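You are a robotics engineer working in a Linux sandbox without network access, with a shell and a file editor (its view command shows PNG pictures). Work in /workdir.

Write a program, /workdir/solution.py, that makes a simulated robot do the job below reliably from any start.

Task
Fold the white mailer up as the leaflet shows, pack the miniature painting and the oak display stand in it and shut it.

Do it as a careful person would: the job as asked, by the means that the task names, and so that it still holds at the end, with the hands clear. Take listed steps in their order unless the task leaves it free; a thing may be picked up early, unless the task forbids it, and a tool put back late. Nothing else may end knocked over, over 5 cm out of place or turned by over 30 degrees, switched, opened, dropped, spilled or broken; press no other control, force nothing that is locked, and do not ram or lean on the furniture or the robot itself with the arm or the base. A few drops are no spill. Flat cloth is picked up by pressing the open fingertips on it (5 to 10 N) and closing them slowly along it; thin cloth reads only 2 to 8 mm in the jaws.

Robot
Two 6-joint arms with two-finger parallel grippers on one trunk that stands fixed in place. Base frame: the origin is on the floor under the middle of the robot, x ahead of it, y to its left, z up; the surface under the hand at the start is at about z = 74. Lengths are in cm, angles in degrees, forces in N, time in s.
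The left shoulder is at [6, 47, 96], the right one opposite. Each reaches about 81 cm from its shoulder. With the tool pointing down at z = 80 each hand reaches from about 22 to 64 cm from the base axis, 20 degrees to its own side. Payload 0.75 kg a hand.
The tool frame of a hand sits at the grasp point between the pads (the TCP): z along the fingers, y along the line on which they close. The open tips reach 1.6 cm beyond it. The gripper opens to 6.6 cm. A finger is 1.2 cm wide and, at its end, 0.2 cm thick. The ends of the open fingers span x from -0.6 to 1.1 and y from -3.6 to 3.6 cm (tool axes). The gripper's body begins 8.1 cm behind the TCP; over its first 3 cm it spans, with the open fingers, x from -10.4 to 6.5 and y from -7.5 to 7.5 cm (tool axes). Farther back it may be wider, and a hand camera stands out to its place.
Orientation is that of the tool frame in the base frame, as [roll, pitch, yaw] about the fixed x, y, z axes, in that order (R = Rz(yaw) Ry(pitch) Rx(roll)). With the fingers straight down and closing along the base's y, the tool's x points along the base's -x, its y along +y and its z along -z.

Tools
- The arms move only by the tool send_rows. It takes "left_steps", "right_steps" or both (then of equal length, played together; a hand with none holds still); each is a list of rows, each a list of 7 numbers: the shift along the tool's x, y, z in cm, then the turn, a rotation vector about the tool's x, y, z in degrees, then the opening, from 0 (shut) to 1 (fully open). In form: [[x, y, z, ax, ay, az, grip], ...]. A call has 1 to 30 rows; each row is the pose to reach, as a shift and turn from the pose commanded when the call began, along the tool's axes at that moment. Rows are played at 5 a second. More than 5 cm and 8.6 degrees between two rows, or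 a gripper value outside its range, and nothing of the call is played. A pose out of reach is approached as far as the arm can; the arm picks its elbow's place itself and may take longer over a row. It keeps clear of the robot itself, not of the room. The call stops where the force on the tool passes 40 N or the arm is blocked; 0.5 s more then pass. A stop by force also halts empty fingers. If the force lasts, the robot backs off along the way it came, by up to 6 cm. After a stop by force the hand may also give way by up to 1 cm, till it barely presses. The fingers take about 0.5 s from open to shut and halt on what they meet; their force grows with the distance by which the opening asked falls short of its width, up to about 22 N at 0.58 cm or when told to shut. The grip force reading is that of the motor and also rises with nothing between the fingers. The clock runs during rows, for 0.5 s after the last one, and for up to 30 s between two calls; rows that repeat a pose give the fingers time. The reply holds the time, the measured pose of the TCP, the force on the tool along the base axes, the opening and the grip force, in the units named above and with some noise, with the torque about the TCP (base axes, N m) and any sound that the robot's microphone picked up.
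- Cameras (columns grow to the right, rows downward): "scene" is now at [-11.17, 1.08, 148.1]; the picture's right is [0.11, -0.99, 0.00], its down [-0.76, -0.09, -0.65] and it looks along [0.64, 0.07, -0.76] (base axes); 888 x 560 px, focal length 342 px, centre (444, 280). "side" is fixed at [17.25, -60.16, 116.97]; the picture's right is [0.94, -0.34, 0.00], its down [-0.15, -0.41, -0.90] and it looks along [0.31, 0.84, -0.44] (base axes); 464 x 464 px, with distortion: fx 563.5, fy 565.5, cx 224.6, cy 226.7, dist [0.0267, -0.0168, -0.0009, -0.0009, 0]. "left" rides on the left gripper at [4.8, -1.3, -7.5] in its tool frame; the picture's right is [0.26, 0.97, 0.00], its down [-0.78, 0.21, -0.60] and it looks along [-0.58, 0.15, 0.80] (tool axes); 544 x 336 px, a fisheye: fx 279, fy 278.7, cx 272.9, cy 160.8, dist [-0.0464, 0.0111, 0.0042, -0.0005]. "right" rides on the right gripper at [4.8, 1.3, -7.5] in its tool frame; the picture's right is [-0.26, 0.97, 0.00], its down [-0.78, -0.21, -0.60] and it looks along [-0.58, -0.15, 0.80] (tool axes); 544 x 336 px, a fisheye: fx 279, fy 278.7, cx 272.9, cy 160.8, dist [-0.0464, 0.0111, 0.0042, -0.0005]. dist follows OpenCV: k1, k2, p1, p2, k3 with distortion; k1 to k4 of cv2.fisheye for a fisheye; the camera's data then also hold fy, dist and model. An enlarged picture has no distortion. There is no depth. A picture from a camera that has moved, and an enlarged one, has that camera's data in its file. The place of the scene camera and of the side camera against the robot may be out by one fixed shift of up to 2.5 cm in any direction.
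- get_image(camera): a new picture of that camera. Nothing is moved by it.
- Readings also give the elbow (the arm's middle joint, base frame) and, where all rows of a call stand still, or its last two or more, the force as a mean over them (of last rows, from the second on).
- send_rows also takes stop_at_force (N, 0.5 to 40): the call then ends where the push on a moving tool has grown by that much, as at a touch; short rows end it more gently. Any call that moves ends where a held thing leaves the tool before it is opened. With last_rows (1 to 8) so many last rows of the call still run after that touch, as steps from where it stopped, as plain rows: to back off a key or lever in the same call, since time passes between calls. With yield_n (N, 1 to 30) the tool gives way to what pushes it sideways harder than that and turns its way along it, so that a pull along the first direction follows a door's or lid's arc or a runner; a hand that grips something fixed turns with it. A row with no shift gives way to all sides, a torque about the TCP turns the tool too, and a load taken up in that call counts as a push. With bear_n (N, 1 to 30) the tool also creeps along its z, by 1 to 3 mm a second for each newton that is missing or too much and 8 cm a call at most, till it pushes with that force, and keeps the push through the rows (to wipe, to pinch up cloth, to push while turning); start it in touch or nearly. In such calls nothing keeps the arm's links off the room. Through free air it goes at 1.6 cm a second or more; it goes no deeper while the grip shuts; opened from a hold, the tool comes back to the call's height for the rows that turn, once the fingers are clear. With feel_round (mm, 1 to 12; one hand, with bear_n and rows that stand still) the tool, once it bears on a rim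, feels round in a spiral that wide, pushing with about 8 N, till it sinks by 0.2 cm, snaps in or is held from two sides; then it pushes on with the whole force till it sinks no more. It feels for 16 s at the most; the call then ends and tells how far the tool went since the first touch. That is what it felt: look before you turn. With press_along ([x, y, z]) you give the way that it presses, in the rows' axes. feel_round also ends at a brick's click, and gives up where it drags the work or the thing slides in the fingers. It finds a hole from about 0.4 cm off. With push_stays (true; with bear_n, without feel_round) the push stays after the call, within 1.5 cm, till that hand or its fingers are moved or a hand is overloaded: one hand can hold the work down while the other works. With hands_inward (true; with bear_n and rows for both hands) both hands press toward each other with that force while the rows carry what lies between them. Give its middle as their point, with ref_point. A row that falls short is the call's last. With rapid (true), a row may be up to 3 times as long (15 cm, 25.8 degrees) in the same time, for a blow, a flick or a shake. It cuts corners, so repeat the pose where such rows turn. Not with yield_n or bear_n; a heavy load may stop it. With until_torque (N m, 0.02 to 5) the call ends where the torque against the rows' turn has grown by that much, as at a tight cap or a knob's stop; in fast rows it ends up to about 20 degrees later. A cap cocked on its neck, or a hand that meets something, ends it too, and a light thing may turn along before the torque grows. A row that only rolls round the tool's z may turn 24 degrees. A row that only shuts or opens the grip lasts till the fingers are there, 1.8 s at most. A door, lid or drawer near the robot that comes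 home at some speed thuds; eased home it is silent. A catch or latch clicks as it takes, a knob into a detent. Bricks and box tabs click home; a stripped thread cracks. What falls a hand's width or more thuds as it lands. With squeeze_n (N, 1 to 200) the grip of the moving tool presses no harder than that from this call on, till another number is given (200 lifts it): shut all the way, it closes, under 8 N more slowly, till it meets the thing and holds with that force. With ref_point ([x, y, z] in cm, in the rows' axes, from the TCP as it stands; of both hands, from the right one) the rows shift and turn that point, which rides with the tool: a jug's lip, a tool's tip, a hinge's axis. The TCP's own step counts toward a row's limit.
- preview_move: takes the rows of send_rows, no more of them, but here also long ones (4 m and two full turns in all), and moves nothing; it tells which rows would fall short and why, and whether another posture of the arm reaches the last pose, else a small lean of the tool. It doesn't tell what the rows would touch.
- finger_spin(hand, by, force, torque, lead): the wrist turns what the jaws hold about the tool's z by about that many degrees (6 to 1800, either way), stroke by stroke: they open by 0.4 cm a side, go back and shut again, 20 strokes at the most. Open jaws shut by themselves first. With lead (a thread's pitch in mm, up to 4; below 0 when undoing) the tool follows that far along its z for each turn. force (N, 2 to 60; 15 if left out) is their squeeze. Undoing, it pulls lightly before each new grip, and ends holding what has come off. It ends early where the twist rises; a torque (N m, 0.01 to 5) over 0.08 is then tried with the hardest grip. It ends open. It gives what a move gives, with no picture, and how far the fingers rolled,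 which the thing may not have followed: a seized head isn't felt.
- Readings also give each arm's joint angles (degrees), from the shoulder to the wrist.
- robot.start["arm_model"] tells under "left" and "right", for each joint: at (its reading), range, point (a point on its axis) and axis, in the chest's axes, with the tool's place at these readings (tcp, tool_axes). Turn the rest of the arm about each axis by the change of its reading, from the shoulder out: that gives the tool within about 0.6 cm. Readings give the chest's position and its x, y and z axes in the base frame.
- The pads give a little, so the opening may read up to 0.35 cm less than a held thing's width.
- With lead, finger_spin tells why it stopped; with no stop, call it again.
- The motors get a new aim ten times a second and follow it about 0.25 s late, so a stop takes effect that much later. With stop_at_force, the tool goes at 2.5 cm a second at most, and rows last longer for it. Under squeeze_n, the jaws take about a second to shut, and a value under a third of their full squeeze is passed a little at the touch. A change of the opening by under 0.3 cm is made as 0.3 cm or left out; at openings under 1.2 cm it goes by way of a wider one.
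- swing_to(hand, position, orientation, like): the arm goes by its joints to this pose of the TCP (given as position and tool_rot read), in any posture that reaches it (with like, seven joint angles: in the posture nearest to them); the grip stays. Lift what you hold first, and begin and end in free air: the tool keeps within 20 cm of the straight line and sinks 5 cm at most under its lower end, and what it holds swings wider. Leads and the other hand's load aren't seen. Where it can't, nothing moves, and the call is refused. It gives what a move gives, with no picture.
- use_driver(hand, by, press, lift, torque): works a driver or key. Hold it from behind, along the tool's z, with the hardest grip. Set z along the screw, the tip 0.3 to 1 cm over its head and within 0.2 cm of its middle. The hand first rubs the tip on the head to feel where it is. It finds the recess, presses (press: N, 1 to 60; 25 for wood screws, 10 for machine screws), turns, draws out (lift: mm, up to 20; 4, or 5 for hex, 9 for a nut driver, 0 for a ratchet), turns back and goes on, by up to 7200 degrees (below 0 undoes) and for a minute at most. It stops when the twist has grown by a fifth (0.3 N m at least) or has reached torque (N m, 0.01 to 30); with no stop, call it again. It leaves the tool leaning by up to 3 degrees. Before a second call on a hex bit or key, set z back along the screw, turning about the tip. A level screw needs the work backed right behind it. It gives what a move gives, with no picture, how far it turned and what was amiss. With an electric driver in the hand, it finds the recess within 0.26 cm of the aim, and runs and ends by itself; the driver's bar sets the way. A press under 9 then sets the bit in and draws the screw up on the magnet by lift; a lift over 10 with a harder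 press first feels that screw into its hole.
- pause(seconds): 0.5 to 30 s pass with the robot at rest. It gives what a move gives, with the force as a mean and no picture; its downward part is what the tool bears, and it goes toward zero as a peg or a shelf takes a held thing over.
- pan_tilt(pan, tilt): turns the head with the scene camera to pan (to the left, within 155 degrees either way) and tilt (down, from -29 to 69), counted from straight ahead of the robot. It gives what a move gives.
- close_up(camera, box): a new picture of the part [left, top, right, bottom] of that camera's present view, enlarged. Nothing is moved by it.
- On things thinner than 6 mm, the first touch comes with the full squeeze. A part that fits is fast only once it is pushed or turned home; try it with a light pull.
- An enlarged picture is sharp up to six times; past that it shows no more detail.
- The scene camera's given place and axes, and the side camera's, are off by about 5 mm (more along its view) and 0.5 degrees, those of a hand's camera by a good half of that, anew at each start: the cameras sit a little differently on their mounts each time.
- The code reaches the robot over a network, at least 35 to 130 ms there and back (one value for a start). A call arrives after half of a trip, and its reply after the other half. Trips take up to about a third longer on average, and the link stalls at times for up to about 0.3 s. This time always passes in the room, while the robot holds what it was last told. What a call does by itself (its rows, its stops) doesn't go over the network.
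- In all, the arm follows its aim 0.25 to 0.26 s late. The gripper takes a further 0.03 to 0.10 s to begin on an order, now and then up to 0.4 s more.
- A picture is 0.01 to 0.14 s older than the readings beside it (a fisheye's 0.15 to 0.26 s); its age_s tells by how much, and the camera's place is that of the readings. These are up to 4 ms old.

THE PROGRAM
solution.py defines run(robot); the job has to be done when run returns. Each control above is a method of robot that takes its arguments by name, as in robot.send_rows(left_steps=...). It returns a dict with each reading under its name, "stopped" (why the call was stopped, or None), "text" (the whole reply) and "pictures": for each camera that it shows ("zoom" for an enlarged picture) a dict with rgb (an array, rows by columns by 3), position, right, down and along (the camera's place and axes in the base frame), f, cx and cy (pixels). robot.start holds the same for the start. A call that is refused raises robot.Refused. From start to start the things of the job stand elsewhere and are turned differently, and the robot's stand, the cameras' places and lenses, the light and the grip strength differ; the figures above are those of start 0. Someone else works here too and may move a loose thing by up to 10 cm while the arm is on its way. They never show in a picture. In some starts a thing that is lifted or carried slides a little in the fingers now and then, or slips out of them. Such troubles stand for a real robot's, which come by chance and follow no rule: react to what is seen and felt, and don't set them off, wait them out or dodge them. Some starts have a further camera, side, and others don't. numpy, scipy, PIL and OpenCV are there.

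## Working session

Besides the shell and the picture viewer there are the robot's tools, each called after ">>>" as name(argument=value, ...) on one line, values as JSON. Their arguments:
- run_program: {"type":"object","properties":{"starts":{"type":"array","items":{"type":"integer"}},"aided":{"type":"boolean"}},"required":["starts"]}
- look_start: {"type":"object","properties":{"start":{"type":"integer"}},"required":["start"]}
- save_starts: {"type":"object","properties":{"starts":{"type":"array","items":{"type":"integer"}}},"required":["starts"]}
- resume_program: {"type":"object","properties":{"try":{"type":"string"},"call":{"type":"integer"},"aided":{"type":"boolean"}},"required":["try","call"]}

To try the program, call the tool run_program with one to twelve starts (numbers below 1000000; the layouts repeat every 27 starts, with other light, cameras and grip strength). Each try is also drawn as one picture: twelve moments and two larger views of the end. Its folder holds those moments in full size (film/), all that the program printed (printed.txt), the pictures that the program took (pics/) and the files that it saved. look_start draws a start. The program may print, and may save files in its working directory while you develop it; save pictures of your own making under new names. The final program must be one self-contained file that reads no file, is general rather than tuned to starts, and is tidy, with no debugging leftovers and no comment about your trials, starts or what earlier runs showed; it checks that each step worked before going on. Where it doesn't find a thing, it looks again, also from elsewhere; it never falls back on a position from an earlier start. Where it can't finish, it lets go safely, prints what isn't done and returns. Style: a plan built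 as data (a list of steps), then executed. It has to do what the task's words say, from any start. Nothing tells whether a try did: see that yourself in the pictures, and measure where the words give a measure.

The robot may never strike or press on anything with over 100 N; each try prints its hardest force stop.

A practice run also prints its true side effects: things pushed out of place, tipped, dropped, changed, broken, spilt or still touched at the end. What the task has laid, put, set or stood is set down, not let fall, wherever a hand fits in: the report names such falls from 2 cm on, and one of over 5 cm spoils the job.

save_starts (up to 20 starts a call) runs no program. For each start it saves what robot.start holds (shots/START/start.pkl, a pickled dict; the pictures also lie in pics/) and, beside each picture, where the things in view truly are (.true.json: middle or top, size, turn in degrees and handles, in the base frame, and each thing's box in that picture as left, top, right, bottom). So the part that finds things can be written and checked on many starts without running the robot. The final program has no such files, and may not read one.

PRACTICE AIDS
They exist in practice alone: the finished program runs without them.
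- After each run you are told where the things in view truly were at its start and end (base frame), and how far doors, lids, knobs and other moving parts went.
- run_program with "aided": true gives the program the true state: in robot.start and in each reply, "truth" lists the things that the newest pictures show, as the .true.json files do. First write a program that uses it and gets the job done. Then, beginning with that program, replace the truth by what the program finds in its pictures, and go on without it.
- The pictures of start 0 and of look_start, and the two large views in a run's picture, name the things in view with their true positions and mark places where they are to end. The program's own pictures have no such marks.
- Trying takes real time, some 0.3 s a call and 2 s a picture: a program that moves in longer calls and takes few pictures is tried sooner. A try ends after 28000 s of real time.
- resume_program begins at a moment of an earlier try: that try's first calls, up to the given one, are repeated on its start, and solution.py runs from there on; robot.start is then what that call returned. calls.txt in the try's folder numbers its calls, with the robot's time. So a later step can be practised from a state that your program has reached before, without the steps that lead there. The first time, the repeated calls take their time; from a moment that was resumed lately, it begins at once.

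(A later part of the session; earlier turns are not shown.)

>>> run_program(starts=[2001,2029,2057,2085,2113,2141,2169,2197,2225,2253,2281,2310])

```text
start 2001: the program ran to its end; ended at 1357 s after 700 calls; force stops 1, the hardest at 49 N; side effects: none; picture: runs/080_start2001/film.png
truly, at the start (base frame, cm): white mailer middle [38.6, 10.6, 74.1], turned -77.0 degrees; miniature painting middle [37.7, 41.0, 74.9], turned -121.0 degrees; white mailer inside top [38.9, 10.7, 74.3], turned -77.0 degrees; oak display stand middle [60.1, -10.6, 74.8], turned 86.0 degrees; grey paint cup middle [45.0, -73.0, 94.6], turned 180.0 degrees; paint rag middle [53.6, -49.8, 92.3], its own corners [[53.4, -51.4, 91.4], [46.9, -59.9, 91.1], [40.6, -43.9, 91.6], [64.3, -41.1, 91.3]], 49% lying open; white mailer left outer wall middle [35.8, 22.6, 74.1], turned to -0.0 degrees (shut 90.0, open 0.0); white mailer left wall top middle [35.1, 25.8, 74.1], turned to 0.0 degrees (shut 90.0, open 0.0); white mailer left inner wall middle [34.4, 28.9, 74.1], turned to 0.0 degrees (shut 90.0, open 0.0); white mailer left front ear middle [27.7, 19.9, 74.1], turned to -0.0 degrees (shut 90.0, open 0.0); white mailer left back ear middle [44.2, 23.7, 74.1], turned to 0.0 degrees (shut 90.0, open 0.0); white mailer front wall middle [30.2, 8.7, 74.1], turned to 0.0 degrees (shut 90.0, open 0.0); white mailer back wall middle [47.0, 12.5, 74.1], turned to -0.0 degrees (shut 90.0, open 0.0); white mailer left lid wing middle [52.9, 24.5, 74.1], turned to 0.0 degrees (shut 90.0, open 0.0); white mailer lid middle [55.2, 14.4, 74.1], turned to -0.0 degrees (shut 90.0, open 0.0); white mailer right outer wall middle [41.3, -1.4, 74.1], turned to -0.0 degrees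 (shut 90.0, open 0.0)
truly, at the end (base frame, cm): white mailer middle [37.4, 3.8, 74.1], turned -88.0 degrees; miniature painting middle [37.7, 6.8, 75.2], turned 2.0 degrees; white mailer inside top [37.8, 3.8, 74.3], turned -88.0 degrees; oak display stand middle [38.2, 0.5, 75.1], turned -177.0 degrees; white mailer left wall top middle [37.1, 12.8, 80.1], turned to 80.7 degrees (shut 90.0, open 0.0); white mailer left outer wall middle [37.1, 13.2, 77.1], turned to 89.6 degrees (shut 90.0, open 0.0); white mailer left inner wall middle [37.1, 12.5, 77.3], turned to 98.5 degrees (shut 90.0, open 0.0); white mailer left front ear middle [33.9, 12.7, 77.0], turned to 89.5 degrees (shut 90.0, open 0.0); white mailer left lid wing middle [37.1, 11.8, 77.7], turned to 95.2 degrees (shut 90.0, open 0.0); white mailer left back ear middle [40.2, 12.9, 76.9], turned to 89.5 degrees (shut 90.0, open 0.0); white mailer right wall top middle [37.7, -5.2, 80.1], turned to 81.0 degrees (shut 90.0, open 0.0); white mailer right outer wall middle [37.7, -5.5, 77.1], turned to 89.6 degrees (shut 90.0, open 0.0); white mailer right front ear middle [34.5, -5.3, 77.0], turned to 89.5 degrees (shut 90.0, open 0.0); white mailer right inner wall middle [37.7, -4.8, 77.3], turned to 98.2 degrees (shut 90.0, open 0.0); white mailer right lid wing middle [37.7, -4.2, 77.7], turned to 94.5 degrees (shut 90.0, open 0.0); paint rag middle [53.6, -49.8, 92.3], its own corners [[53.4, -51.4, 91.4], [46.9, -59.9, 91.1], [40.6, -43.9, 91.6], [64.3, -41.1, 91.3]], 49% lying open
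truly, parts that move: white mailer left outer wall turns from 90 (shut) to 0 (open) degrees: -0 at the start, -0 to 90.4 on the way, 89.6 at the end; white mailer left wall top turns from 90 (shut) to 0 (open) degrees: 0 at the start, -0.2 to 97.7 on the way, 80.7 at the end; white mailer left inner wall turns from 90 (shut) to 0 (open) degrees: 0 at the start, 0 to 109.8 on the way, 98.5 at the end; white mailer left front ear turns from 90 (shut) to 0 (open) degrees: -0 at the start, -6.3 to 141.2 on the way, 89.5 at the end; white mailer left back ear turns from 90 (shut) to 0 (open) degrees: 0 at the start, -7.2 to 137.9 on the way, 89.5 at the end; white mailer front wall turns from 90 (shut) to 0 (open) degrees: 0 at the start, 0 to 139.1 on the way, 89.2 at the end; white mailer back wall turns from 90 (shut) to 0 (open) degrees: -0 at the start, -0 to 139.6 on the way, 91.3 at the end; white mailer left lid wing turns from 90 (shut) to 0 (open) degrees: 0 at the start, -22.9 to 159 on the way, 95.2 at the end
Try 1 to move the stand clear of the folding: stopped in row 2 (right hand): the force on the tool passed its limit at 49 N (the readings are from after the stop); the commanded pose is now the measured one
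The mailer is folded, packed and shut.

start 2029: the program ran to its end; ended at 1305 s after 678 calls; force stops 0; side effects: none; picture: runs/080_start2029/film.png
truly, at the start (base frame, cm): white mailer middle [36.2, 12.9, 74.1], turned -126.0 degrees; miniature painting middle [35.5, 42.6, 74.9], turned -35.0 degrees; white mailer inside top [36.5, 12.7, 74.3], turned -126.0 degrees; oak display stand middle [43.8, -13.6, 74.8], turned -30.0 degrees; white mailer right back ear middle [36.4, -1.4, 74.1], turned to 0.0 degrees (shut 90.0, open 0.0); white mailer right outer wall middle [29.0, 2.9, 74.1], turned to -0.0 degrees (shut 90.0, open 0.0); white mailer right wall top middle [27.1, 0.2, 74.1], turned to 0.0 degrees (shut 90.0, open 0.0); white mailer back wall middle [43.2, 7.9, 74.1], turned to -0.0 degrees (shut 90.0, open 0.0); white mailer right inner wall middle [25.2, -2.4, 74.1], turned to 0.0 degrees (shut 90.0, open 0.0); white mailer right lid wing middle [44.1, -5.5, 74.1], turned to 0.0 degrees (shut 90.0, open 0.0); white mailer right front ear middle [22.6, 8.5, 74.1], turned to -0.0 degrees (shut 90.0, open 0.0); white mailer lid middle [50.1, 3.0, 74.1], turned to -0.0 degrees (shut 90.0, open 0.0); white mailer left front ear middle [36.0, 27.2, 74.1], turned to -0.0 degrees (shut 90.0, open 0.0); white mailer left inner wall middle [47.2, 28.2, 74.1], turned to 0.0 degrees (shut 90.0, open 0.0); white mailer front wall middle [29.2, 17.9, 74.1], turned to 0.0 degrees (shut 90.0, open 0.0); white mailer left wall top middle [45.3, 25.6, 74.1], turned to 0.0 degrees (shut 90.0, open 0.0)
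truly, at the end (base frame, cm): white mailer middle [37.7, 4.3, 74.1], turned -91.0 degrees; miniature painting middle [38.0, 7.1, 75.2], turned 179.0 degrees; white mailer inside top [38.1, 4.2, 74.3], turned -91.0 degrees; oak display stand middle [38.6, 1.0, 75.1], turned 179.0 degrees; white mailer left wall top middle [37.9, 13.3, 80.1], turned to 80.2 degrees (shut 90.0, open 0.0); white mailer left outer wall middle [37.9, 13.6, 77.1], turned to 89.6 degrees (shut 90.0, open 0.0); white mailer left front ear middle [34.7, 13.3, 77.0], turned to 89.5 degrees (shut 90.0, open 0.0); white mailer left inner wall middle [37.9, 12.9, 77.3], turned to 99.0 degrees (shut 90.0, open 0.0); white mailer left lid wing middle [37.9, 12.2, 77.7], turned to 96.4 degrees (shut 90.0, open 0.0); white mailer left back ear middle [41.0, 13.2, 76.9], turned to 89.5 degrees (shut 90.0, open 0.0); white mailer right wall top middle [37.5, -4.8, 80.1], turned to 80.3 degrees (shut 90.0, open 0.0); white mailer right outer wall middle [37.5, -5.1, 77.1], turned to 89.6 degrees (shut 90.0, open 0.0); white mailer right front ear middle [34.3, -4.7, 77.0], turned to 89.5 degrees (shut 90.0, open 0.0); white mailer right inner wall middle [37.5, -4.4, 77.3], turned to 98.9 degrees (shut 90.0, open 0.0); paint rag middle [53.6, -49.8, 92.3], its own corners [[53.4, -51.4, 91.4], [46.8, -59.9, 91.1], [40.6, -44.0, 91.6], [64.3, -41.1, 91.3]], 49% lying open; white mailer right back ear middle [40.6, -4.8, 76.9], turned to 89.5 degrees (shut 90.0, open 0.0)
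truly, parts that move: white mailer right back ear turns from 90 (shut) to 0 (open) degrees: 0 at the start, -1.3 to 138.6 on the way, 89.5 at the end; white mailer right outer wall turns from 90 (shut) to 0 (open) degrees: -0 at the start, -0 to 90.4 on the way, 89.6 at the end; white mailer right wall top turns from 90 (shut) to 0 (open) degrees: 0 at the start, 0 to 98.8 on the way, 80.3 at the end; white mailer back wall turns from 90 (shut) to 0 (open) degrees: -0 at the start, -0.1 to 137.2 on the way, 91.3 at the end; white mailer right inner wall turns from 90 (shut) to 0 (open) degrees: 0 at the start, 0 to 107.6 on the way, 98.9 at the end; white mailer right lid wing turns from 90 (shut) to 0 (open) degrees: 0 at the start, 0 to 161.4 on the way, 96.6 at the end; white mailer right front ear turns from 90 (shut) to 0 (open) degrees: -0 at the start, -6.3 to 146.1 on the way, 89.5 at the end; white mailer lid turns from 90 (shut) to 0 (open) degrees: -0 at the start, -3.2 to 91.2 on the way, 91.1 at the end
Try 1 to move the painting clear of the folding: the miniature painting is not where it was
The mailer is folded, packed and shut.

start 2057: the program ran to its end; ended at 1333 s after 701 calls; force stops 0; side effects: none; picture: runs/080_start2057/film.png
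truly, at the start (base frame, cm): white mailer middle [32.6, 15.1, 74.1], turned -57.0 degrees; miniature painting middle [25.9, 46.7, 74.9], turned 76.0 degrees; white mailer inside top [32.9, 15.3, 74.3], turned -57.0 degrees; oak display stand middle [40.2, -23.5, 74.8], turned 154.0 degrees; white mailer right front ear middle [31.6, 0.8, 74.1], turned to -0.0 degrees (shut 90.0, open 0.0); white mailer front wall middle [25.4, 10.5, 74.1], turned to 0.0 degrees (shut 90.0, open 0.0); white mailer left lid wing middle [41.4, 33.0, 74.1], turned to 0.0 degrees (shut 90.0, open 0.0); white mailer right outer wall middle [39.2, 4.7, 74.1], turned to -0.0 degrees (shut 90.0, open 0.0); white mailer right wall top middle [41.0, 1.9, 74.1], turned to 0.0 degrees (shut 90.0, open 0.0); white mailer left back ear middle [33.5, 29.3, 74.1], turned to 0.0 degrees (shut 90.0, open 0.0); white mailer right inner wall middle [42.7, -0.8, 74.1], turned to 0.0 degrees (shut 90.0, open 0.0); white mailer right back ear middle [45.9, 10.0, 74.1], turned to 0.0 degrees (shut 90.0, open 0.0); white mailer left inner wall middle [22.5, 30.9, 74.1], turned to 0.0 degrees (shut 90.0, open 0.0); white mailer left wall top middle [24.2, 28.2, 74.1], turned to 0.0 degrees (shut 90.0, open 0.0); white mailer left front ear middle [19.3, 20.2, 74.1], turned to -0.0 degrees (shut 90.0, open 0.0); white mailer lid middle [47.0, 24.2, 74.1], turned to -0.0 degrees (shut 90.0, open 0.0)
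truly, at the end (base frame, cm): white mailer middle [37.8, 4.5, 74.1], turned -91.0 degrees; miniature painting middle [38.2, 7.2, 75.2], turned 0.0 degrees; white mailer inside top [38.2, 4.5, 74.3], turned -91.0 degrees; oak display stand middle [38.2, 1.1, 75.1], turned 179.0 degrees; white mailer left wall top middle [37.9, 13.5, 80.1], turned to 80.0 degrees (shut 90.0, open 0.0); white mailer left outer wall middle [37.9, 13.8, 77.1], turned to 89.6 degrees (shut 90.0, open 0.0); white mailer left front ear middle [34.7, 13.5, 77.0], turned to 89.5 degrees (shut 90.0, open 0.0); white mailer left inner wall middle [37.9, 13.1, 77.3], turned to 99.2 degrees (shut 90.0, open 0.0); white mailer left lid wing middle [37.9, 12.5, 77.7], turned to 95.3 degrees (shut 90.0, open 0.0); white mailer left back ear middle [41.0, 13.4, 76.9], turned to 89.5 degrees (shut 90.0, open 0.0); white mailer right wall top middle [37.7, -4.6, 80.1], turned to 80.4 degrees (shut 90.0, open 0.0); white mailer right outer wall middle [37.7, -4.9, 77.1], turned to 89.6 degrees (shut 90.0, open 0.0); white mailer right front ear middle [34.5, -4.5, 77.0], turned to 89.5 degrees (shut 90.0, open 0.0); white mailer right inner wall middle [37.7, -4.2, 77.3], turned to 98.8 degrees (shut 90.0, open 0.0); white mailer right back ear middle [40.8, -4.6, 76.9], turned to 89.5 degrees (shut 90.0, open 0.0); white mailer right lid wing middle [37.8, -3.5, 77.7], turned to 95.3 degrees (shut 90.0, open 0.0)
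truly, parts that move: white mailer right front ear turns from 90 (shut) to 0 (open) degrees: -0 at the start, -6.7 to 144.4 on the way, 89.5 at the end; white mailer front wall turns from 90 (shut) to 0 (open) degrees: 0 at the start, 0 to 139.3 on the way, 89.2 at the end; white mailer left lid wing turns from 90 (shut) to 0 (open) degrees: 0 at the start, -23.1 to 161.6 on the way, 95.3 at the end; white mailer right outer wall turns from 90 (shut) to 0 (open) degrees: -0 at the start, -0.1 to 90.4 on the way, 89.6 at the end; white mailer right wall top turns from 90 (shut) to 0 (open) degrees: 0 at the start, 0 to 98.1 on the way, 80.4 at the end; white mailer left back ear turns from 90 (shut) to 0 (open) degrees: 0 at the start, -6.9 to 138.5 on the way, 89.5 at the end; white mailer right inner wall turns from 90 (shut) to 0 (open) degrees: 0 at the start, 0 to 107.5 on the way, 98.8 at the end; white mailer right back ear turns from 90 (shut) to 0 (open) degrees: 0 at the start, -1.3 to 137.7 on the way, 89.5 at the end
The mailer is folded, packed and shut.

start 2085: the program ran to its end; ended at 1364 s after 693 calls; force stops 0; side effects: none; picture: runs/080_start2085/film.png
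truly, at the start (base frame, cm): white mailer middle [36.6, 13.0, 74.1], turned -93.0 degrees; miniature painting middle [33.2, 50.5, 74.9], turned 147.0 degrees; white mailer inside top [37.0, 13.0, 74.3], turned -93.0 degrees; oak display stand middle [32.6, -23.0, 74.8], turned -67.0 degrees; white mailer left inner wall middle [37.6, 31.8, 74.1], turned to 0.0 degrees (shut 90.0, open 0.0); white mailer left wall top middle [37.5, 28.6, 74.1], turned to 0.0 degrees (shut 90.0, open 0.0); white mailer right front ear middle [27.5, 2.0, 74.1], turned to -0.0 degrees (shut 90.0, open 0.0); white mailer left outer wall middle [37.3, 25.3, 74.1], turned to -0.0 degrees (shut 90.0, open 0.0); white mailer right wall top middle [35.8, -2.6, 74.1], turned to 0.0 degrees (shut 90.0, open 0.0); white mailer right outer wall middle [35.9, 0.7, 74.1], turned to -0.0 degrees (shut 90.0, open 0.0); white mailer right inner wall middle [35.6, -5.8, 74.1], turned to 0.0 degrees (shut 90.0, open 0.0); white mailer left back ear middle [45.7, 24.0, 74.1], turned to 0.0 degrees (shut 90.0, open 0.0); white mailer left front ear middle [28.8, 24.9, 74.1], turned to -0.0 degrees (shut 90.0, open 0.0); white mailer front wall middle [28.1, 13.5, 74.1], turned to 0.0 degrees (shut 90.0, open 0.0); white mailer right back ear middle [44.4, 1.1, 74.1], turned to 0.0 degrees (shut 90.0, open 0.0); white mailer left lid wing middle [54.3, 22.4, 74.1], turned to 0.0 degrees (shut 90.0, open 0.0)
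truly, at the end (base frame, cm): white mailer middle [38.1, 2.9, 74.1], turned -90.0 degrees; miniature painting middle [38.5, 5.5, 75.2], turned -1.0 degrees; white mailer inside top [38.5, 2.9, 74.3], turned -90.0 degrees; oak display stand middle [38.9, -0.7, 75.1], turned 0.0 degrees; white mailer left wall top middle [38.1, 11.9, 80.1], turned to 81.3 degrees (shut 90.0, open 0.0); white mailer left outer wall middle [38.1, 12.2, 77.1], turned to 89.6 degrees (shut 90.0, open 0.0); white mailer right wall top middle [38.0, -6.1, 80.1], turned to 81.1 degrees (shut 90.0, open 0.0); white mailer left front ear middle [34.9, 11.9, 77.0], turned to 89.5 degrees (shut 90.0, open 0.0); white mailer left inner wall middle [38.1, 11.5, 77.3], turned to 97.9 degrees (shut 90.0, open 0.0); white mailer left lid wing middle [38.1, 11.0, 77.7], turned to 92.1 degrees (shut 90.0, open 0.0); white mailer left back ear middle [41.2, 11.9, 76.9], turned to 89.5 degrees (shut 90.0, open 0.0); white mailer right outer wall middle [38.0, -6.5, 77.1], turned to 89.6 degrees (shut 90.0, open 0.0); white mailer right front ear middle [34.8, -6.1, 77.0], turned to 89.5 degrees (shut 90.0, open 0.0); white mailer right inner wall middle [38.0, -5.8, 77.3], turned to 98.1 degrees (shut 90.0, open 0.0); white mailer right lid wing middle [38.1, -5.2, 77.7], turned to 94.3 degrees (shut 90.0, open 0.0); white mailer right back ear middle [41.1, -6.1, 76.9], turned to 89.5 degrees (shut 90.0, open 0.0)
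truly, parts that move: white mailer left inner wall turns from 90 (shut) to 0 (open) degrees: 0 at the start, 0 to 107.8 on the way, 97.9 at the end; white mailer left wall top turns from 90 (shut) to 0 (open) degrees: 0 at the start, -0.1 to 98 on the way, 81.3 at the end; white mailer right front ear turns from 90 (shut) to 0 (open) degrees: -0 at the start, -6.7 to 141.5 on the way, 89.5 at the end; white mailer left outer wall turns from 90 (shut) to 0 (open) degrees: -0 at the start, -0 to 90.4 on the way, 89.6 at the end; white mailer right wall top turns from 90 (shut) to 0 (open) degrees: 0 at the start, -0.3 to 98.1 on the way, 81.1 at the end; white mailer right outer wall turns from 90 (shut) to 0 (open) degrees: -0 at the start, -0 to 90.4 on the way, 89.6 at the end; white mailer right inner wall turns from 90 (shut) to 0 (open) degrees: 0 at the start, 0 to 108.5 on the way, 98.1 at the end; white mailer left back ear turns from 90 (shut) to 0 (open) degrees: 0 at the start, -7.7 to 142.4 on the way, 89.5 at the end
The mailer is folded, packed and shut.

start 2113: the program ran to its end; ended at 1451 s after 759 calls; force stops 0; side effects: none; picture: runs/080_start2113/film.png
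truly, at the start (base frame, cm): white mailer middle [30.6, 14.0, 74.1], turned -124.0 degrees; miniature painting middle [28.4, 43.5, 74.9], turned 88.0 degrees; white mailer inside top [30.9, 13.8, 74.3], turned -124.0 degrees; oak display stand middle [35.8, -17.9, 74.8], turned 41.0 degrees; white mailer right back ear middle [31.2, -0.3, 74.1], turned to 0.0 degrees (shut 90.0, open 0.0); white mailer right outer wall middle [23.7, 3.8, 74.1], turned to -0.0 degrees (shut 90.0, open 0.0); white mailer right wall top middle [21.9, 1.1, 74.1], turned to 0.0 degrees (shut 90.0, open 0.0); white mailer right inner wall middle [20.1, -1.6, 74.1], turned to 0.0 degrees (shut 90.0, open 0.0); white mailer right lid wing middle [39.0, -4.2, 74.1], turned to 0.0 degrees (shut 90.0, open 0.0); white mailer back wall middle [37.7, 9.2, 74.1], turned to -0.0 degrees (shut 90.0, open 0.0); white mailer right front ear middle [17.1, 9.2, 74.1], turned to -0.0 degrees (shut 90.0, open 0.0); white mailer lid middle [44.7, 4.5, 74.1], turned to -0.0 degrees (shut 90.0, open 0.0); white mailer front wall middle [23.5, 18.8, 74.1], turned to 0.0 degrees (shut 90.0, open 0.0); white mailer tuck flap middle [51.4, 0.0, 74.1], turned to -0.0 degrees (shut 90.0, open 0.0); white mailer left inner wall middle [41.1, 29.6, 74.1], turned to 0.0 degrees (shut 90.0, open 0.0); white mailer left wall top middle [39.3, 26.9, 74.1], turned to 0.0 degrees (shut 90.0, open 0.0)
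truly, at the end (base frame, cm): white mailer middle [38.1, 4.1, 74.1], turned -90.0 degrees; miniature painting middle [38.5, 7.0, 75.2], turned -179.0 degrees; white mailer inside top [38.5, 4.1, 74.3], turned -90.0 degrees; oak display stand middle [39.1, 0.9, 75.1], turned -179.0 degrees; white mailer left wall top middle [38.0, 13.1, 80.1], turned to 79.5 degrees (shut 90.0, open 0.0); white mailer left outer wall middle [38.0, 13.4, 77.1], turned to 89.6 degrees (shut 90.0, open 0.0); white mailer left front ear middle [34.8, 13.1, 77.0], turned to 89.5 degrees (shut 90.0, open 0.0); white mailer left inner wall middle [38.0, 12.7, 77.3], turned to 99.7 degrees (shut 90.0, open 0.0); white mailer left lid wing middle [38.1, 12.1, 77.7], turned to 94.5 degrees (shut 90.0, open 0.0); white mailer left back ear middle [41.1, 13.1, 76.9], turned to 89.5 degrees (shut 90.0, open 0.0); white mailer right wall top middle [38.2, -4.9, 80.1], turned to 80.2 degrees (shut 90.0, open 0.0); white mailer right outer wall middle [38.2, -5.3, 77.1], turned to 89.6 degrees (shut 90.0, open 0.0); white mailer right front ear middle [35.0, -5.0, 77.0], turned to 89.5 degrees (shut 90.0, open 0.0); white mailer right inner wall middle [38.2, -4.6, 77.3], turned to 99.0 degrees (shut 90.0, open 0.0); white mailer right back ear middle [41.3, -4.9, 76.9], turned to 89.5 degrees (shut 90.0, open 0.0); white mailer right lid wing middle [38.2, -3.9, 77.7], turned to 95.7 degrees (shut 90.0, open 0.0)
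truly, parts that move: white mailer right back ear turns from 90 (shut) to 0 (open) degrees: 0 at the start, -1.2 to 136.1 on the way, 89.5 at the end; white mailer right outer wall turns from 90 (shut) to 0 (open) degrees: -0 at the start, -0.1 to 90.4 on the way, 89.6 at the end; white mailer right wall top turns from 90 (shut) to 0 (open) degrees: 0 at the start, -0.2 to 98.1 on the way, 80.2 at the end; white mailer right inner wall turns from 90 (shut) to 0 (open) degrees: 0 at the start, 0 to 110.1 on the way, 99 at the end; white mailer right lid wing turns from 90 (shut) to 0 (open) degrees: 0 at the start, 0 to 159.9 on the way, 95.7 at the end; white mailer back wall turns from 90 (shut) to 0 (open) degrees: -0 at the start, -0.1 to 137.8 on the way, 91.3 at the end; white mailer right front ear turns from 90 (shut) to 0 (open) degrees: -0 at the start, -7.1 to 142.2 on the way, 89.5 at the end; white mailer lid turns from 90 (shut) to 0 (open) degrees: -0 at the start, -4 to 91.2 on the way, 91.1 at the end
The mailer is folded, packed and shut.

start 2141: the program ran to its end; ended at 1413 s after 740 calls; force stops 0; side effects: none; picture: runs/080_start2141/film.png
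truly, at the start (base frame, cm): white mailer middle [32.1, 16.1, 74.1], turned -125.0 degrees; miniature painting middle [40.9, 42.3, 74.9], turned -36.0 degrees; white mailer inside top [32.4, 15.9, 74.3], turned -125.0 degrees; oak display stand middle [49.2, -16.5, 74.8], turned -32.0 degrees; white mailer right lid wing middle [40.3, -2.1, 74.1], turned to 0.0 degrees (shut 90.0, open 0.0); white mailer right back ear middle [32.5, 1.9, 74.1], turned to 0.0 degrees (shut 90.0, open 0.0); white mailer right wall top middle [23.2, 3.3, 74.1], turned to 0.0 degrees (shut 90.0, open 0.0); white mailer right outer wall middle [25.1, 6.0, 74.1], turned to -0.0 degrees (shut 90.0, open 0.0); white mailer lid middle [46.1, 6.4, 74.1], turned to -0.0 degrees (shut 90.0, open 0.0); white mailer right inner wall middle [21.4, 0.7, 74.1], turned to 0.0 degrees (shut 90.0, open 0.0); white mailer back wall middle [39.2, 11.2, 74.1], turned to -0.0 degrees (shut 90.0, open 0.0); white mailer tuck flap middle [52.7, 1.8, 74.1], turned to -0.0 degrees (shut 90.0, open 0.0); white mailer left outer wall middle [39.1, 26.2, 74.1], turned to -0.0 degrees (shut 90.0, open 0.0); white mailer left wall top middle [41.0, 28.9, 74.1], turned to 0.0 degrees (shut 90.0, open 0.0); white mailer left front ear middle [31.7, 30.4, 74.1], turned to -0.0 degrees (shut 90.0, open 0.0); white mailer left inner wall middle [42.8, 31.6, 74.1], turned to 0.0 degrees (shut 90.0, open 0.0)
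truly, at the end (base frame, cm): white mailer middle [37.5, 5.1, 74.1], turned -90.0 degrees; miniature painting middle [37.9, 8.1, 75.2], turned -180.0 degrees; white mailer inside top [37.9, 5.1, 74.3], turned -90.0 degrees; oak display stand middle [38.3, 2.1, 75.1], turned 1.0 degrees; white mailer left wall top middle [37.5, 14.2, 80.1], turned to 80.1 degrees (shut 90.0, open 0.0); white mailer left outer wall middle [37.5, 14.5, 77.1], turned to 89.6 degrees (shut 90.0, open 0.0); white mailer left front ear middle [34.3, 14.1, 77.0], turned to 89.5 degrees (shut 90.0, open 0.0); white mailer left inner wall middle [37.5, 13.8, 77.3], turned to 99.1 degrees (shut 90.0, open 0.0); white mailer left lid wing middle [37.5, 13.1, 77.7], turned to 96.4 degrees (shut 90.0, open 0.0); white mailer left back ear middle [40.6, 14.2, 76.9], turned to 89.5 degrees (shut 90.0, open 0.0); white mailer right wall top middle [37.6, -3.9, 80.1], turned to 82.5 degrees (shut 90.0, open 0.0); white mailer right outer wall middle [37.6, -4.2, 77.1], turned to 89.6 degrees (shut 90.0, open 0.0); white mailer right front ear middle [34.4, -3.9, 77.0], turned to 89.5 degrees (shut 90.0, open 0.0); white mailer right inner wall middle [37.6, -3.5, 77.2], turned to 96.8 degrees (shut 90.0, open 0.0); white mailer right back ear middle [40.7, -3.9, 76.9], turned to 89.5 degrees (shut 90.0, open 0.0); white mailer right lid wing middle [37.6, -2.8, 77.7], turned to 96.5 degrees (shut 90.0, open 0.0)
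truly, parts that move: white mailer right lid wing turns from 90 (shut) to 0 (open) degrees: 0 at the start, -1.6 to 161.3 on the way, 96.5 at the end; white mailer right back ear turns from 90 (shut) to 0 (open) degrees: 0 at the start, -1.3 to 140.1 on the way, 89.5 at the end; white mailer right wall top turns from 90 (shut) to 0 (open) degrees: 0 at the start, 0 to 98 on the way, 82.5 at the end; white mailer right outer wall turns from 90 (shut) to 0 (open) degrees: -0 at the start, -0.1 to 90.4 on the way, 89.6 at the end; white mailer lid turns from 90 (shut) to 0 (open) degrees: -0 at the start, -2.2 to 91.2 on the way, 91.1 at the end; white mailer right inner wall turns from 90 (shut) to 0 (open) degrees: 0 at the start, 0 to 107.8 on the way, 96.8 at the end; white mailer back wall turns from 90 (shut) to 0 (open) degrees: -0 at the start, -0 to 136.2 on the way, 91.3 at the end; white mailer tuck flap turns from 90 (shut) to 0 (open) degrees: -0 at the start, -0 to 132.8 on the way, 88.4 at the end
Try 1 to lift the front wall off the table: the front is at 1 degrees
Try 1 to fold and lock the left side: the left tabs have not clicked
The mailer is folded, packed and shut.

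start 2169: the program ran to its end; ended at 1347 s after 696 calls; force stops 0; side effects: none; picture: runs/080_start2169/film.png
truly, at the start (base frame, cm): white mailer middle [32.0, 18.6, 74.1], turned -113.0 degrees; miniature painting middle [31.8, 50.0, 74.9], turned 41.0 degrees; white mailer inside top [32.3, 18.5, 74.3], turned -113.0 degrees; oak display stand middle [44.6, -12.9, 74.8], turned 137.0 degrees; white mailer right wall top middle [25.9, 4.3, 74.1], turned to 0.0 degrees (shut 90.0, open 0.0); white mailer right outer wall middle [27.2, 7.3, 74.1], turned to -0.0 degrees (shut 90.0, open 0.0); white mailer right inner wall middle [24.7, 1.3, 74.1], turned to 0.0 degrees (shut 90.0, open 0.0); white mailer right back ear middle [35.3, 4.8, 74.1], turned to 0.0 degrees (shut 90.0, open 0.0); white mailer right front ear middle [19.7, 11.3, 74.1], turned to -0.0 degrees (shut 90.0, open 0.0); white mailer right lid wing middle [43.7, 2.4, 74.1], turned to 0.0 degrees (shut 90.0, open 0.0); white mailer back wall middle [39.9, 15.3, 74.1], turned to -0.0 degrees (shut 90.0, open 0.0); white mailer front wall middle [24.1, 22.0, 74.1], turned to 0.0 degrees (shut 90.0, open 0.0); white mailer lid middle [47.7, 12.0, 74.1], turned to -0.0 degrees (shut 90.0, open 0.0); white mailer left inner wall middle [39.3, 36.0, 74.1], turned to 0.0 degrees (shut 90.0, open 0.0); white mailer left wall top middle [38.0, 33.0, 74.1], turned to 0.0 degrees (shut 90.0, open 0.0); white mailer left outer wall middle [36.7, 30.0, 74.1], turned to -0.0 degrees (shut 90.0, open 0.0)
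truly, at the end (base frame, cm): white mailer middle [38.4, 3.7, 74.1], turned -90.0 degrees; miniature painting middle [38.8, 6.4, 75.2], turned 179.0 degrees; white mailer inside top [38.8, 3.7, 74.3], turned -90.0 degrees; oak display stand middle [38.6, 0.4, 75.1], turned 180.0 degrees; white mailer left wall top middle [38.5, 12.7, 80.1], turned to 79.8 degrees (shut 90.0, open 0.0); white mailer left outer wall middle [38.5, 13.0, 77.1], turned to 89.6 degrees (shut 90.0, open 0.0); white mailer left front ear middle [35.3, 12.7, 77.0], turned to 89.5 degrees (shut 90.0, open 0.0); white mailer left inner wall middle [38.4, 12.3, 77.3], turned to 99.4 degrees (shut 90.0, open 0.0); white mailer right wall top middle [38.4, -5.3, 80.1], turned to 80.1 degrees (shut 90.0, open 0.0); paint rag middle [48.6, -49.8, 92.3], its own corners [[48.4, -51.4, 91.4], [41.8, -59.9, 91.1], [35.6, -44.0, 91.6], [59.3, -41.1, 91.3]], 49% lying open; white mailer left lid wing middle [38.5, 11.7, 77.7], turned to 96.1 degrees (shut 90.0, open 0.0); white mailer left back ear middle [41.5, 12.7, 76.9], turned to 89.5 degrees (shut 90.0, open 0.0); white mailer right outer wall middle [38.4, -5.7, 77.1], turned to 89.6 degrees (shut 90.0, open 0.0); white mailer right front ear middle [35.2, -5.3, 77.0], turned to 89.5 degrees (shut 90.0, open 0.0); white mailer right inner wall middle [38.4, -4.9, 77.3], turned to 99.1 degrees (shut 90.0, open 0.0); white mailer right lid wing middle [38.4, -4.3, 77.7], turned to 95.6 degrees (shut 90.0, open 0.0)
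truly, parts that move: white mailer right wall top turns from 90 (shut) to 0 (open) degrees: 0 at the start, -0.3 to 98.1 on the way, 80.1 at the end; white mailer right outer wall turns from 90 (shut) to 0 (open) degrees: -0 at the start, -0 to 90.4 on the way, 89.6 at the end; white mailer right inner wall turns from 90 (shut) to 0 (open) degrees: 0 at the start, 0 to 109.4 on the way, 99.1 at the end; white mailer right back ear turns from 90 (shut) to 0 (open) degrees: 0 at the start, -1.2 to 134.2 on the way, 89.5 at the end; white mailer right front ear turns from 90 (shut) to 0 (open) degrees: -0 at the start, -6.8 to 144.6 on the way, 89.5 at the end; white mailer right lid wing turns from 90 (shut) to 0 (open) degrees: 0 at the start, -1.2 to 159.7 on the way, 95.6 at the end; white mailer back wall turns from 90 (shut) to 0 (open) degrees: -0 at the start, -0 to 137.1 on the way, 91.3 at the end; white mailer front wall turns from 90 (shut) to 0 (open) degrees: 0 at the start, 0 to 139.7 on the way, 89.2 at the end
Try 1 to move the painting clear of the folding: the miniature painting is not in the hand
The mailer is folded, packed and shut.

start 2197: the program ran to its end; ended at 1272 s after 648 calls; force stops 0; side effects: none; picture: runs/080_start2197/film.png
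truly, at the start (base frame, cm): white mailer middle [30.6, 15.4, 74.1], turned -78.0 degrees; miniature painting middle [52.3, 40.7, 74.9], turned 147.0 degrees; white mailer inside top [31.0, 15.5, 74.3], turned -78.0 degrees; oak display stand middle [42.1, -11.6, 74.8], turned -146.0 degrees; white mailer right front ear middle [24.7, 2.4, 74.1], turned to -0.0 degrees (shut 90.0, open 0.0); white mailer right outer wall middle [33.1, 3.4, 74.1], turned to -0.0 degrees (shut 90.0, open 0.0); white mailer right wall top middle [33.8, 0.1, 74.1], turned to 0.0 degrees (shut 90.0, open 0.0); white mailer right inner wall middle [34.5, -3.0, 74.1], turned to 0.0 degrees (shut 90.0, open 0.0); white mailer right back ear middle [41.3, 5.9, 74.1], turned to 0.0 degrees (shut 90.0, open 0.0); white mailer front wall middle [22.2, 13.6, 74.1], turned to 0.0 degrees (shut 90.0, open 0.0); white mailer back wall middle [39.0, 17.2, 74.1], turned to -0.0 degrees (shut 90.0, open 0.0); white mailer right lid wing middle [49.5, 8.8, 74.1], turned to 0.0 degrees (shut 90.0, open 0.0); white mailer left back ear middle [36.5, 28.4, 74.1], turned to 0.0 degrees (shut 90.0, open 0.0); white mailer left front ear middle [19.9, 24.9, 74.1], turned to -0.0 degrees (shut 90.0, open 0.0); white mailer lid middle [47.3, 18.9, 74.1], turned to -0.0 degrees (shut 90.0, open 0.0); white mailer left lid wing middle [45.2, 29.1, 74.1], turned to 0.0 degrees (shut 90.0, open 0.0)
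truly, at the end (base frame, cm): white mailer middle [37.1, 3.5, 74.1], turned -90.0 degrees; miniature painting middle [37.5, 6.6, 75.2], turned -1.0 degrees; white mailer inside top [37.5, 3.5, 74.3], turned -90.0 degrees; oak display stand middle [38.3, 0.2, 75.1], turned -179.0 degrees; white mailer left wall top middle [37.1, 12.6, 80.1], turned to 79.0 degrees (shut 90.0, open 0.0); white mailer left outer wall middle [37.1, 12.9, 77.1], turned to 89.6 degrees (shut 90.0, open 0.0); paint rag middle [48.6, -49.8, 92.3], its own corners [[48.4, -51.4, 91.4], [41.8, -59.9, 91.1], [35.6, -44.0, 91.6], [59.3, -41.1, 91.3]], 49% lying open; white mailer left inner wall middle [37.1, 12.2, 77.3], turned to 100.2 degrees (shut 90.0, open 0.0); white mailer left front ear middle [33.9, 12.5, 77.0], turned to 89.5 degrees (shut 90.0, open 0.0); white mailer left lid wing middle [37.1, 11.5, 77.7], turned to 95.4 degrees (shut 90.0, open 0.0); white mailer left back ear middle [40.2, 12.6, 76.9], turned to 89.5 degrees (shut 90.0, open 0.0); white mailer right wall top middle [37.1, -5.5, 80.1], turned to 80.7 degrees (shut 90.0, open 0.0); white mailer right outer wall middle [37.1, -5.8, 77.1], turned to 89.6 degrees (shut 90.0, open 0.0); white mailer right front ear middle [33.9, -5.5, 77.0], turned to 89.5 degrees (shut 90.0, open 0.0); white mailer right inner wall middle [37.1, -5.1, 77.3], turned to 98.5 degrees (shut 90.0, open 0.0); white mailer right back ear middle [40.2, -5.5, 76.9], turned to 89.5 degrees (shut 90.0, open 0.0)
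truly, parts that move: white mailer right front ear turns from 90 (shut) to 0 (open) degrees: -0 at the start, -7.8 to 145 on the way, 89.5 at the end; white mailer right outer wall turns from 90 (shut) to 0 (open) degrees: -0 at the start, -0.1 to 90.4 on the way, 89.6 at the end; white mailer right wall top turns from 90 (shut) to 0 (open) degrees: 0 at the start, -0.3 to 98 on the way, 80.7 at the end; white mailer right inner wall turns from 90 (shut) to 0 (open) degrees: 0 at the start, 0 to 108.2 on the way, 98.5 at the end; white mailer right back ear turns from 90 (shut) to 0 (open) degrees: 0 at the start, -1.3 to 135.5 on the way, 89.5 at the end; white mailer front wall turns from 90 (shut) to 0 (open) degrees: 0 at the start, 0 to 140.2 on the way, 89.2 at the end; white mailer back wall turns from 90 (shut) to 0 (open) degrees: -0 at the start, -0 to 139.6 on the way, 91.2 at the end; white mailer right lid wing turns from 90 (shut) to 0 (open) degrees: 0 at the start, 0 to 158.1 on the way, 94.1 at the end
The mailer is folded, packed and shut.

start 2225: the program ran to its end; ended at 1298 s after 667 calls; force stops 0; side effects: none; picture: runs/080_start2225/film.png
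truly, at the start (base frame, cm): white mailer middle [34.4, 13.0, 74.1], turned -123.0 degrees; miniature painting middle [30.2, 41.9, 74.9], turned -149.0 degrees; white mailer inside top [34.8, 12.7, 74.3], turned -123.0 degrees; oak display stand middle [39.5, -19.4, 74.8], turned -147.0 degrees; white mailer right back ear middle [35.3, -1.3, 74.1], turned to 0.0 degrees (shut 90.0, open 0.0); white mailer right lid wing middle [43.2, -5.1, 74.1], turned to 0.0 degrees (shut 90.0, open 0.0); white mailer right outer wall middle [27.7, 2.6, 74.1], turned to -0.0 degrees (shut 90.0, open 0.0); white mailer right wall top middle [26.0, -0.1, 74.1], turned to 0.0 degrees (shut 90.0, open 0.0); white mailer left inner wall middle [44.7, 28.7, 74.1], turned to 0.0 degrees (shut 90.0, open 0.0); white mailer right inner wall middle [24.2, -2.8, 74.1], turned to 0.0 degrees (shut 90.0, open 0.0); white mailer left wall top middle [42.9, 26.0, 74.1], turned to 0.0 degrees (shut 90.0, open 0.0); white mailer back wall middle [41.7, 8.3, 74.1], turned to -0.0 degrees (shut 90.0, open 0.0); white mailer left front ear middle [33.6, 27.2, 74.1], turned to -0.0 degrees (shut 90.0, open 0.0); white mailer lid middle [48.7, 3.7, 74.1], turned to -0.0 degrees (shut 90.0, open 0.0); white mailer left outer wall middle [41.1, 23.3, 74.1], turned to -0.0 degrees (shut 90.0, open 0.0); white mailer right front ear middle [21.1, 7.9, 74.1], turned to -0.0 degrees (shut 90.0, open 0.0)
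truly, at the end (base frame, cm): white mailer middle [38.0, 4.2, 74.1], turned -91.0 degrees; miniature painting middle [38.4, 7.0, 75.2], turned -1.0 degrees; white mailer inside top [38.4, 4.2, 74.3], turned -91.0 degrees; oak display stand middle [38.8, 1.1, 75.1], turned -1.0 degrees; white mailer left wall top middle [38.0, 13.2, 80.1], turned to 79.4 degrees (shut 90.0, open 0.0); white mailer left outer wall middle [38.1, 13.5, 77.1], turned to 89.6 degrees (shut 90.0, open 0.0); white mailer left front ear middle [34.9, 13.2, 77.0], turned to 89.5 degrees (shut 90.0, open 0.0); white mailer left inner wall middle [38.0, 12.8, 77.3], turned to 99.8 degrees (shut 90.0, open 0.0); white mailer left lid wing middle [38.1, 12.2, 77.7], turned to 95.2 degrees (shut 90.0, open 0.0); white mailer left back ear middle [41.1, 13.2, 76.9], turned to 89.5 degrees (shut 90.0, open 0.0); white mailer right wall top middle [37.9, -4.8, 80.1], turned to 80.6 degrees (shut 90.0, open 0.0); white mailer right outer wall middle [37.9, -5.2, 77.1], turned to 89.6 degrees (shut 90.0, open 0.0); white mailer right front ear middle [34.7, -4.8, 77.0], turned to 89.5 degrees (shut 90.0, open 0.0); white mailer right inner wall middle [37.9, -4.5, 77.3], turned to 98.6 degrees (shut 90.0, open 0.0); white mailer right lid wing middle [37.9, -3.9, 77.7], turned to 92.7 degrees (shut 90.0, open 0.0); white mailer right back ear middle [41.0, -4.9, 76.9], turned to 89.5 degrees (shut 90.0, open 0.0)
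truly, parts that move: white mailer right back ear turns from 90 (shut) to 0 (open) degrees: 0 at the start, -1.3 to 137.5 on the way, 89.5 at the end; white mailer right lid wing turns from 90 (shut) to 0 (open) degrees: 0 at the start, 0 to 161.4 on the way, 92.7 at the end; white mailer right outer wall turns from 90 (shut) to 0 (open) degrees: -0 at the start, -0.1 to 90.4 on the way, 89.6 at the end; white mailer right wall top turns from 90 (shut) to 0 (open) degrees: 0 at the start, -0.1 to 98 on the way, 80.6 at the end; white mailer left inner wall turns from 90 (shut) to 0 (open) degrees: 0 at the start, 0 to 109.9 on the way, 99.8 at the end; white mailer right inner wall turns from 90 (shut) to 0 (open) degrees: 0 at the start, 0 to 107.7 on the way, 98.6 at the end; white mailer left wall top turns from 90 (shut) to 0 (open) degrees: 0 at the start, -0.2 to 97.8 on the way, 79.4 at the end; white mailer back wall turns from 90 (shut) to 0 (open) degrees: -0 at the start, -0.1 to 138.6 on the way, 91.3 at the end
The mailer is folded, packed and shut.

start 2253: the program ran to its end; ended at 1353 s after 675 calls; force stops 0; side effects: none; picture: runs/080_start2253/film.png
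truly, at the start (base frame, cm): white mailer middle [30.0, 8.8, 74.1], turned -118.0 degrees; miniature painting middle [54.8, 36.6, 74.9], turned -46.0 degrees; white mailer inside top [30.4, 8.6, 74.3], turned -118.0 degrees; oak display stand middle [26.8, -19.8, 74.8], turned -9.0 degrees; white mailer right back ear middle [32.1, -5.3, 74.1], turned to 0.0 degrees (shut 90.0, open 0.0); white mailer right lid wing middle [40.3, -8.4, 74.1], turned to 0.0 degrees (shut 90.0, open 0.0); white mailer right outer wall middle [24.3, -2.1, 74.1], turned to -0.0 degrees (shut 90.0, open 0.0); white mailer right wall top middle [22.7, -5.0, 74.1], turned to 0.0 degrees (shut 90.0, open 0.0); white mailer right inner wall middle [21.2, -7.8, 74.1], turned to 0.0 degrees (shut 90.0, open 0.0); white mailer back wall middle [37.6, 4.7, 74.1], turned to -0.0 degrees (shut 90.0, open 0.0); white mailer lid middle [45.1, 0.8, 74.1], turned to -0.0 degrees (shut 90.0, open 0.0); white mailer left inner wall middle [38.8, 25.4, 74.1], turned to 0.0 degrees (shut 90.0, open 0.0); white mailer left wall top middle [37.3, 22.6, 74.1], turned to 0.0 degrees (shut 90.0, open 0.0); white mailer left outer wall middle [35.8, 19.7, 74.1], turned to -0.0 degrees (shut 90.0, open 0.0); white mailer tuck flap middle [52.2, -3.0, 74.1], turned to -0.0 degrees (shut 90.0, open 0.0); white mailer left back ear middle [42.9, 15.0, 74.1], turned to 0.0 degrees (shut 90.0, open 0.0)
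truly, at the end (base frame, cm): white mailer middle [38.2, 4.3, 74.1], turned -90.0 degrees; miniature painting middle [38.6, 7.1, 75.2], turned 0.0 degrees; white mailer inside top [38.6, 4.3, 74.3], turned -90.0 degrees; oak display stand middle [39.0, 1.1, 75.1], turned -1.0 degrees; white mailer left wall top middle [38.2, 13.3, 80.1], turned to 80.6 degrees (shut 90.0, open 0.0); white mailer left outer wall middle [38.2, 13.6, 77.1], turned to 89.6 degrees (shut 90.0, open 0.0); white mailer left front ear middle [35.0, 13.3, 77.0], turned to 89.5 degrees (shut 90.0, open 0.0); white mailer left inner wall middle [38.2, 12.9, 77.3], turned to 98.6 degrees (shut 90.0, open 0.0); white mailer left lid wing middle [38.2, 12.3, 77.7], turned to 95.4 degrees (shut 90.0, open 0.0); white mailer left back ear middle [41.3, 13.3, 76.9], turned to 89.5 degrees (shut 90.0, open 0.0); white mailer right wall top middle [38.1, -4.7, 80.1], turned to 81.0 degrees (shut 90.0, open 0.0); white mailer right outer wall middle [38.1, -5.1, 77.1], turned to 89.6 degrees (shut 90.0, open 0.0); white mailer right front ear middle [34.9, -4.7, 77.0], turned to 89.5 degrees (shut 90.0, open 0.0); white mailer right inner wall middle [38.1, -4.4, 77.3], turned to 98.2 degrees (shut 90.0, open 0.0); white mailer right lid wing middle [38.2, -3.7, 77.7], turned to 95.0 degrees (shut 90.0, open 0.0); white mailer right back ear middle [41.2, -4.8, 76.9], turned to 89.5 degrees (shut 90.0, open 0.0)
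truly, parts that move: white mailer right back ear turns from 90 (shut) to 0 (open) degrees: 0 at the start, -1.2 to 138.6 on the way, 89.5 at the end; white mailer right lid wing turns from 90 (shut) to 0 (open) degrees: 0 at the start, 0 to 158.9 on the way, 95 at the end; white mailer right outer wall turns from 90 (shut) to 0 (open) degrees: -0 at the start, -0.1 to 90.4 on the way, 89.6 at the end; white mailer right wall top turns from 90 (shut) to 0 (open) degrees: 0 at the start, 0 to 98.1 on the way, 81 at the end; white mailer right inner wall turns from 90 (shut) to 0 (open) degrees: 0 at the start, 0 to 107.8 on the way, 98.2 at the end; white mailer back wall turns from 90 (shut) to 0 (open) degrees: -0 at the start, -0 to 138.2 on the way, 91.2 at the end; white mailer lid turns from 90 (shut) to 0 (open) degrees: -0 at the start, -2.2 to 91.2 on the way, 91.1 at the end; white mailer left inner wall turns from 90 (shut) to 0 (open) degrees: 0 at the start, 0 to 109.6 on the way, 98.6 at the end
The mailer is folded, packed and shut.

start 2281: the program ran to its end; ended at 1640 s after 922 calls; force stops 0; side effects: none; picture: runs/080_start2281/film.png
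truly, at the start (base frame, cm): white mailer middle [30.0, 16.8, 74.1], turned -113.0 degrees; miniature painting middle [43.8, 50.1, 74.9], turned -126.0 degrees; white mailer inside top [30.4, 16.6, 74.3], turned -113.0 degrees; oak display stand middle [30.2, -13.3, 74.8], turned -117.0 degrees; white mailer right back ear middle [33.3, 2.9, 74.1], turned to 0.0 degrees (shut 90.0, open 0.0); white mailer right wall top middle [23.9, 2.5, 74.1], turned to 0.0 degrees (shut 90.0, open 0.0); white mailer right outer wall middle [25.2, 5.5, 74.1], turned to -0.0 degrees (shut 90.0, open 0.0); white mailer right inner wall middle [22.6, -0.5, 74.1], turned to 0.0 degrees (shut 90.0, open 0.0); white mailer right lid wing middle [41.7, 0.5, 74.1], turned to 0.0 degrees (shut 90.0, open 0.0); white mailer right front ear middle [17.7, 9.6, 74.1], turned to -0.0 degrees (shut 90.0, open 0.0); white mailer back wall middle [38.0, 13.4, 74.1], turned to -0.0 degrees (shut 90.0, open 0.0); white mailer lid middle [45.7, 10.0, 74.1], turned to -0.0 degrees (shut 90.0, open 0.0); white mailer front wall middle [22.2, 20.2, 74.1], turned to 0.0 degrees (shut 90.0, open 0.0); white mailer tuck flap middle [53.1, 6.8, 74.1], turned to -0.0 degrees (shut 90.0, open 0.0); white mailer left inner wall middle [37.5, 34.1, 74.1], turned to 0.0 degrees (shut 90.0, open 0.0); white mailer left front ear middle [26.8, 30.7, 74.1], turned to -0.0 degrees (shut 90.0, open 0.0)
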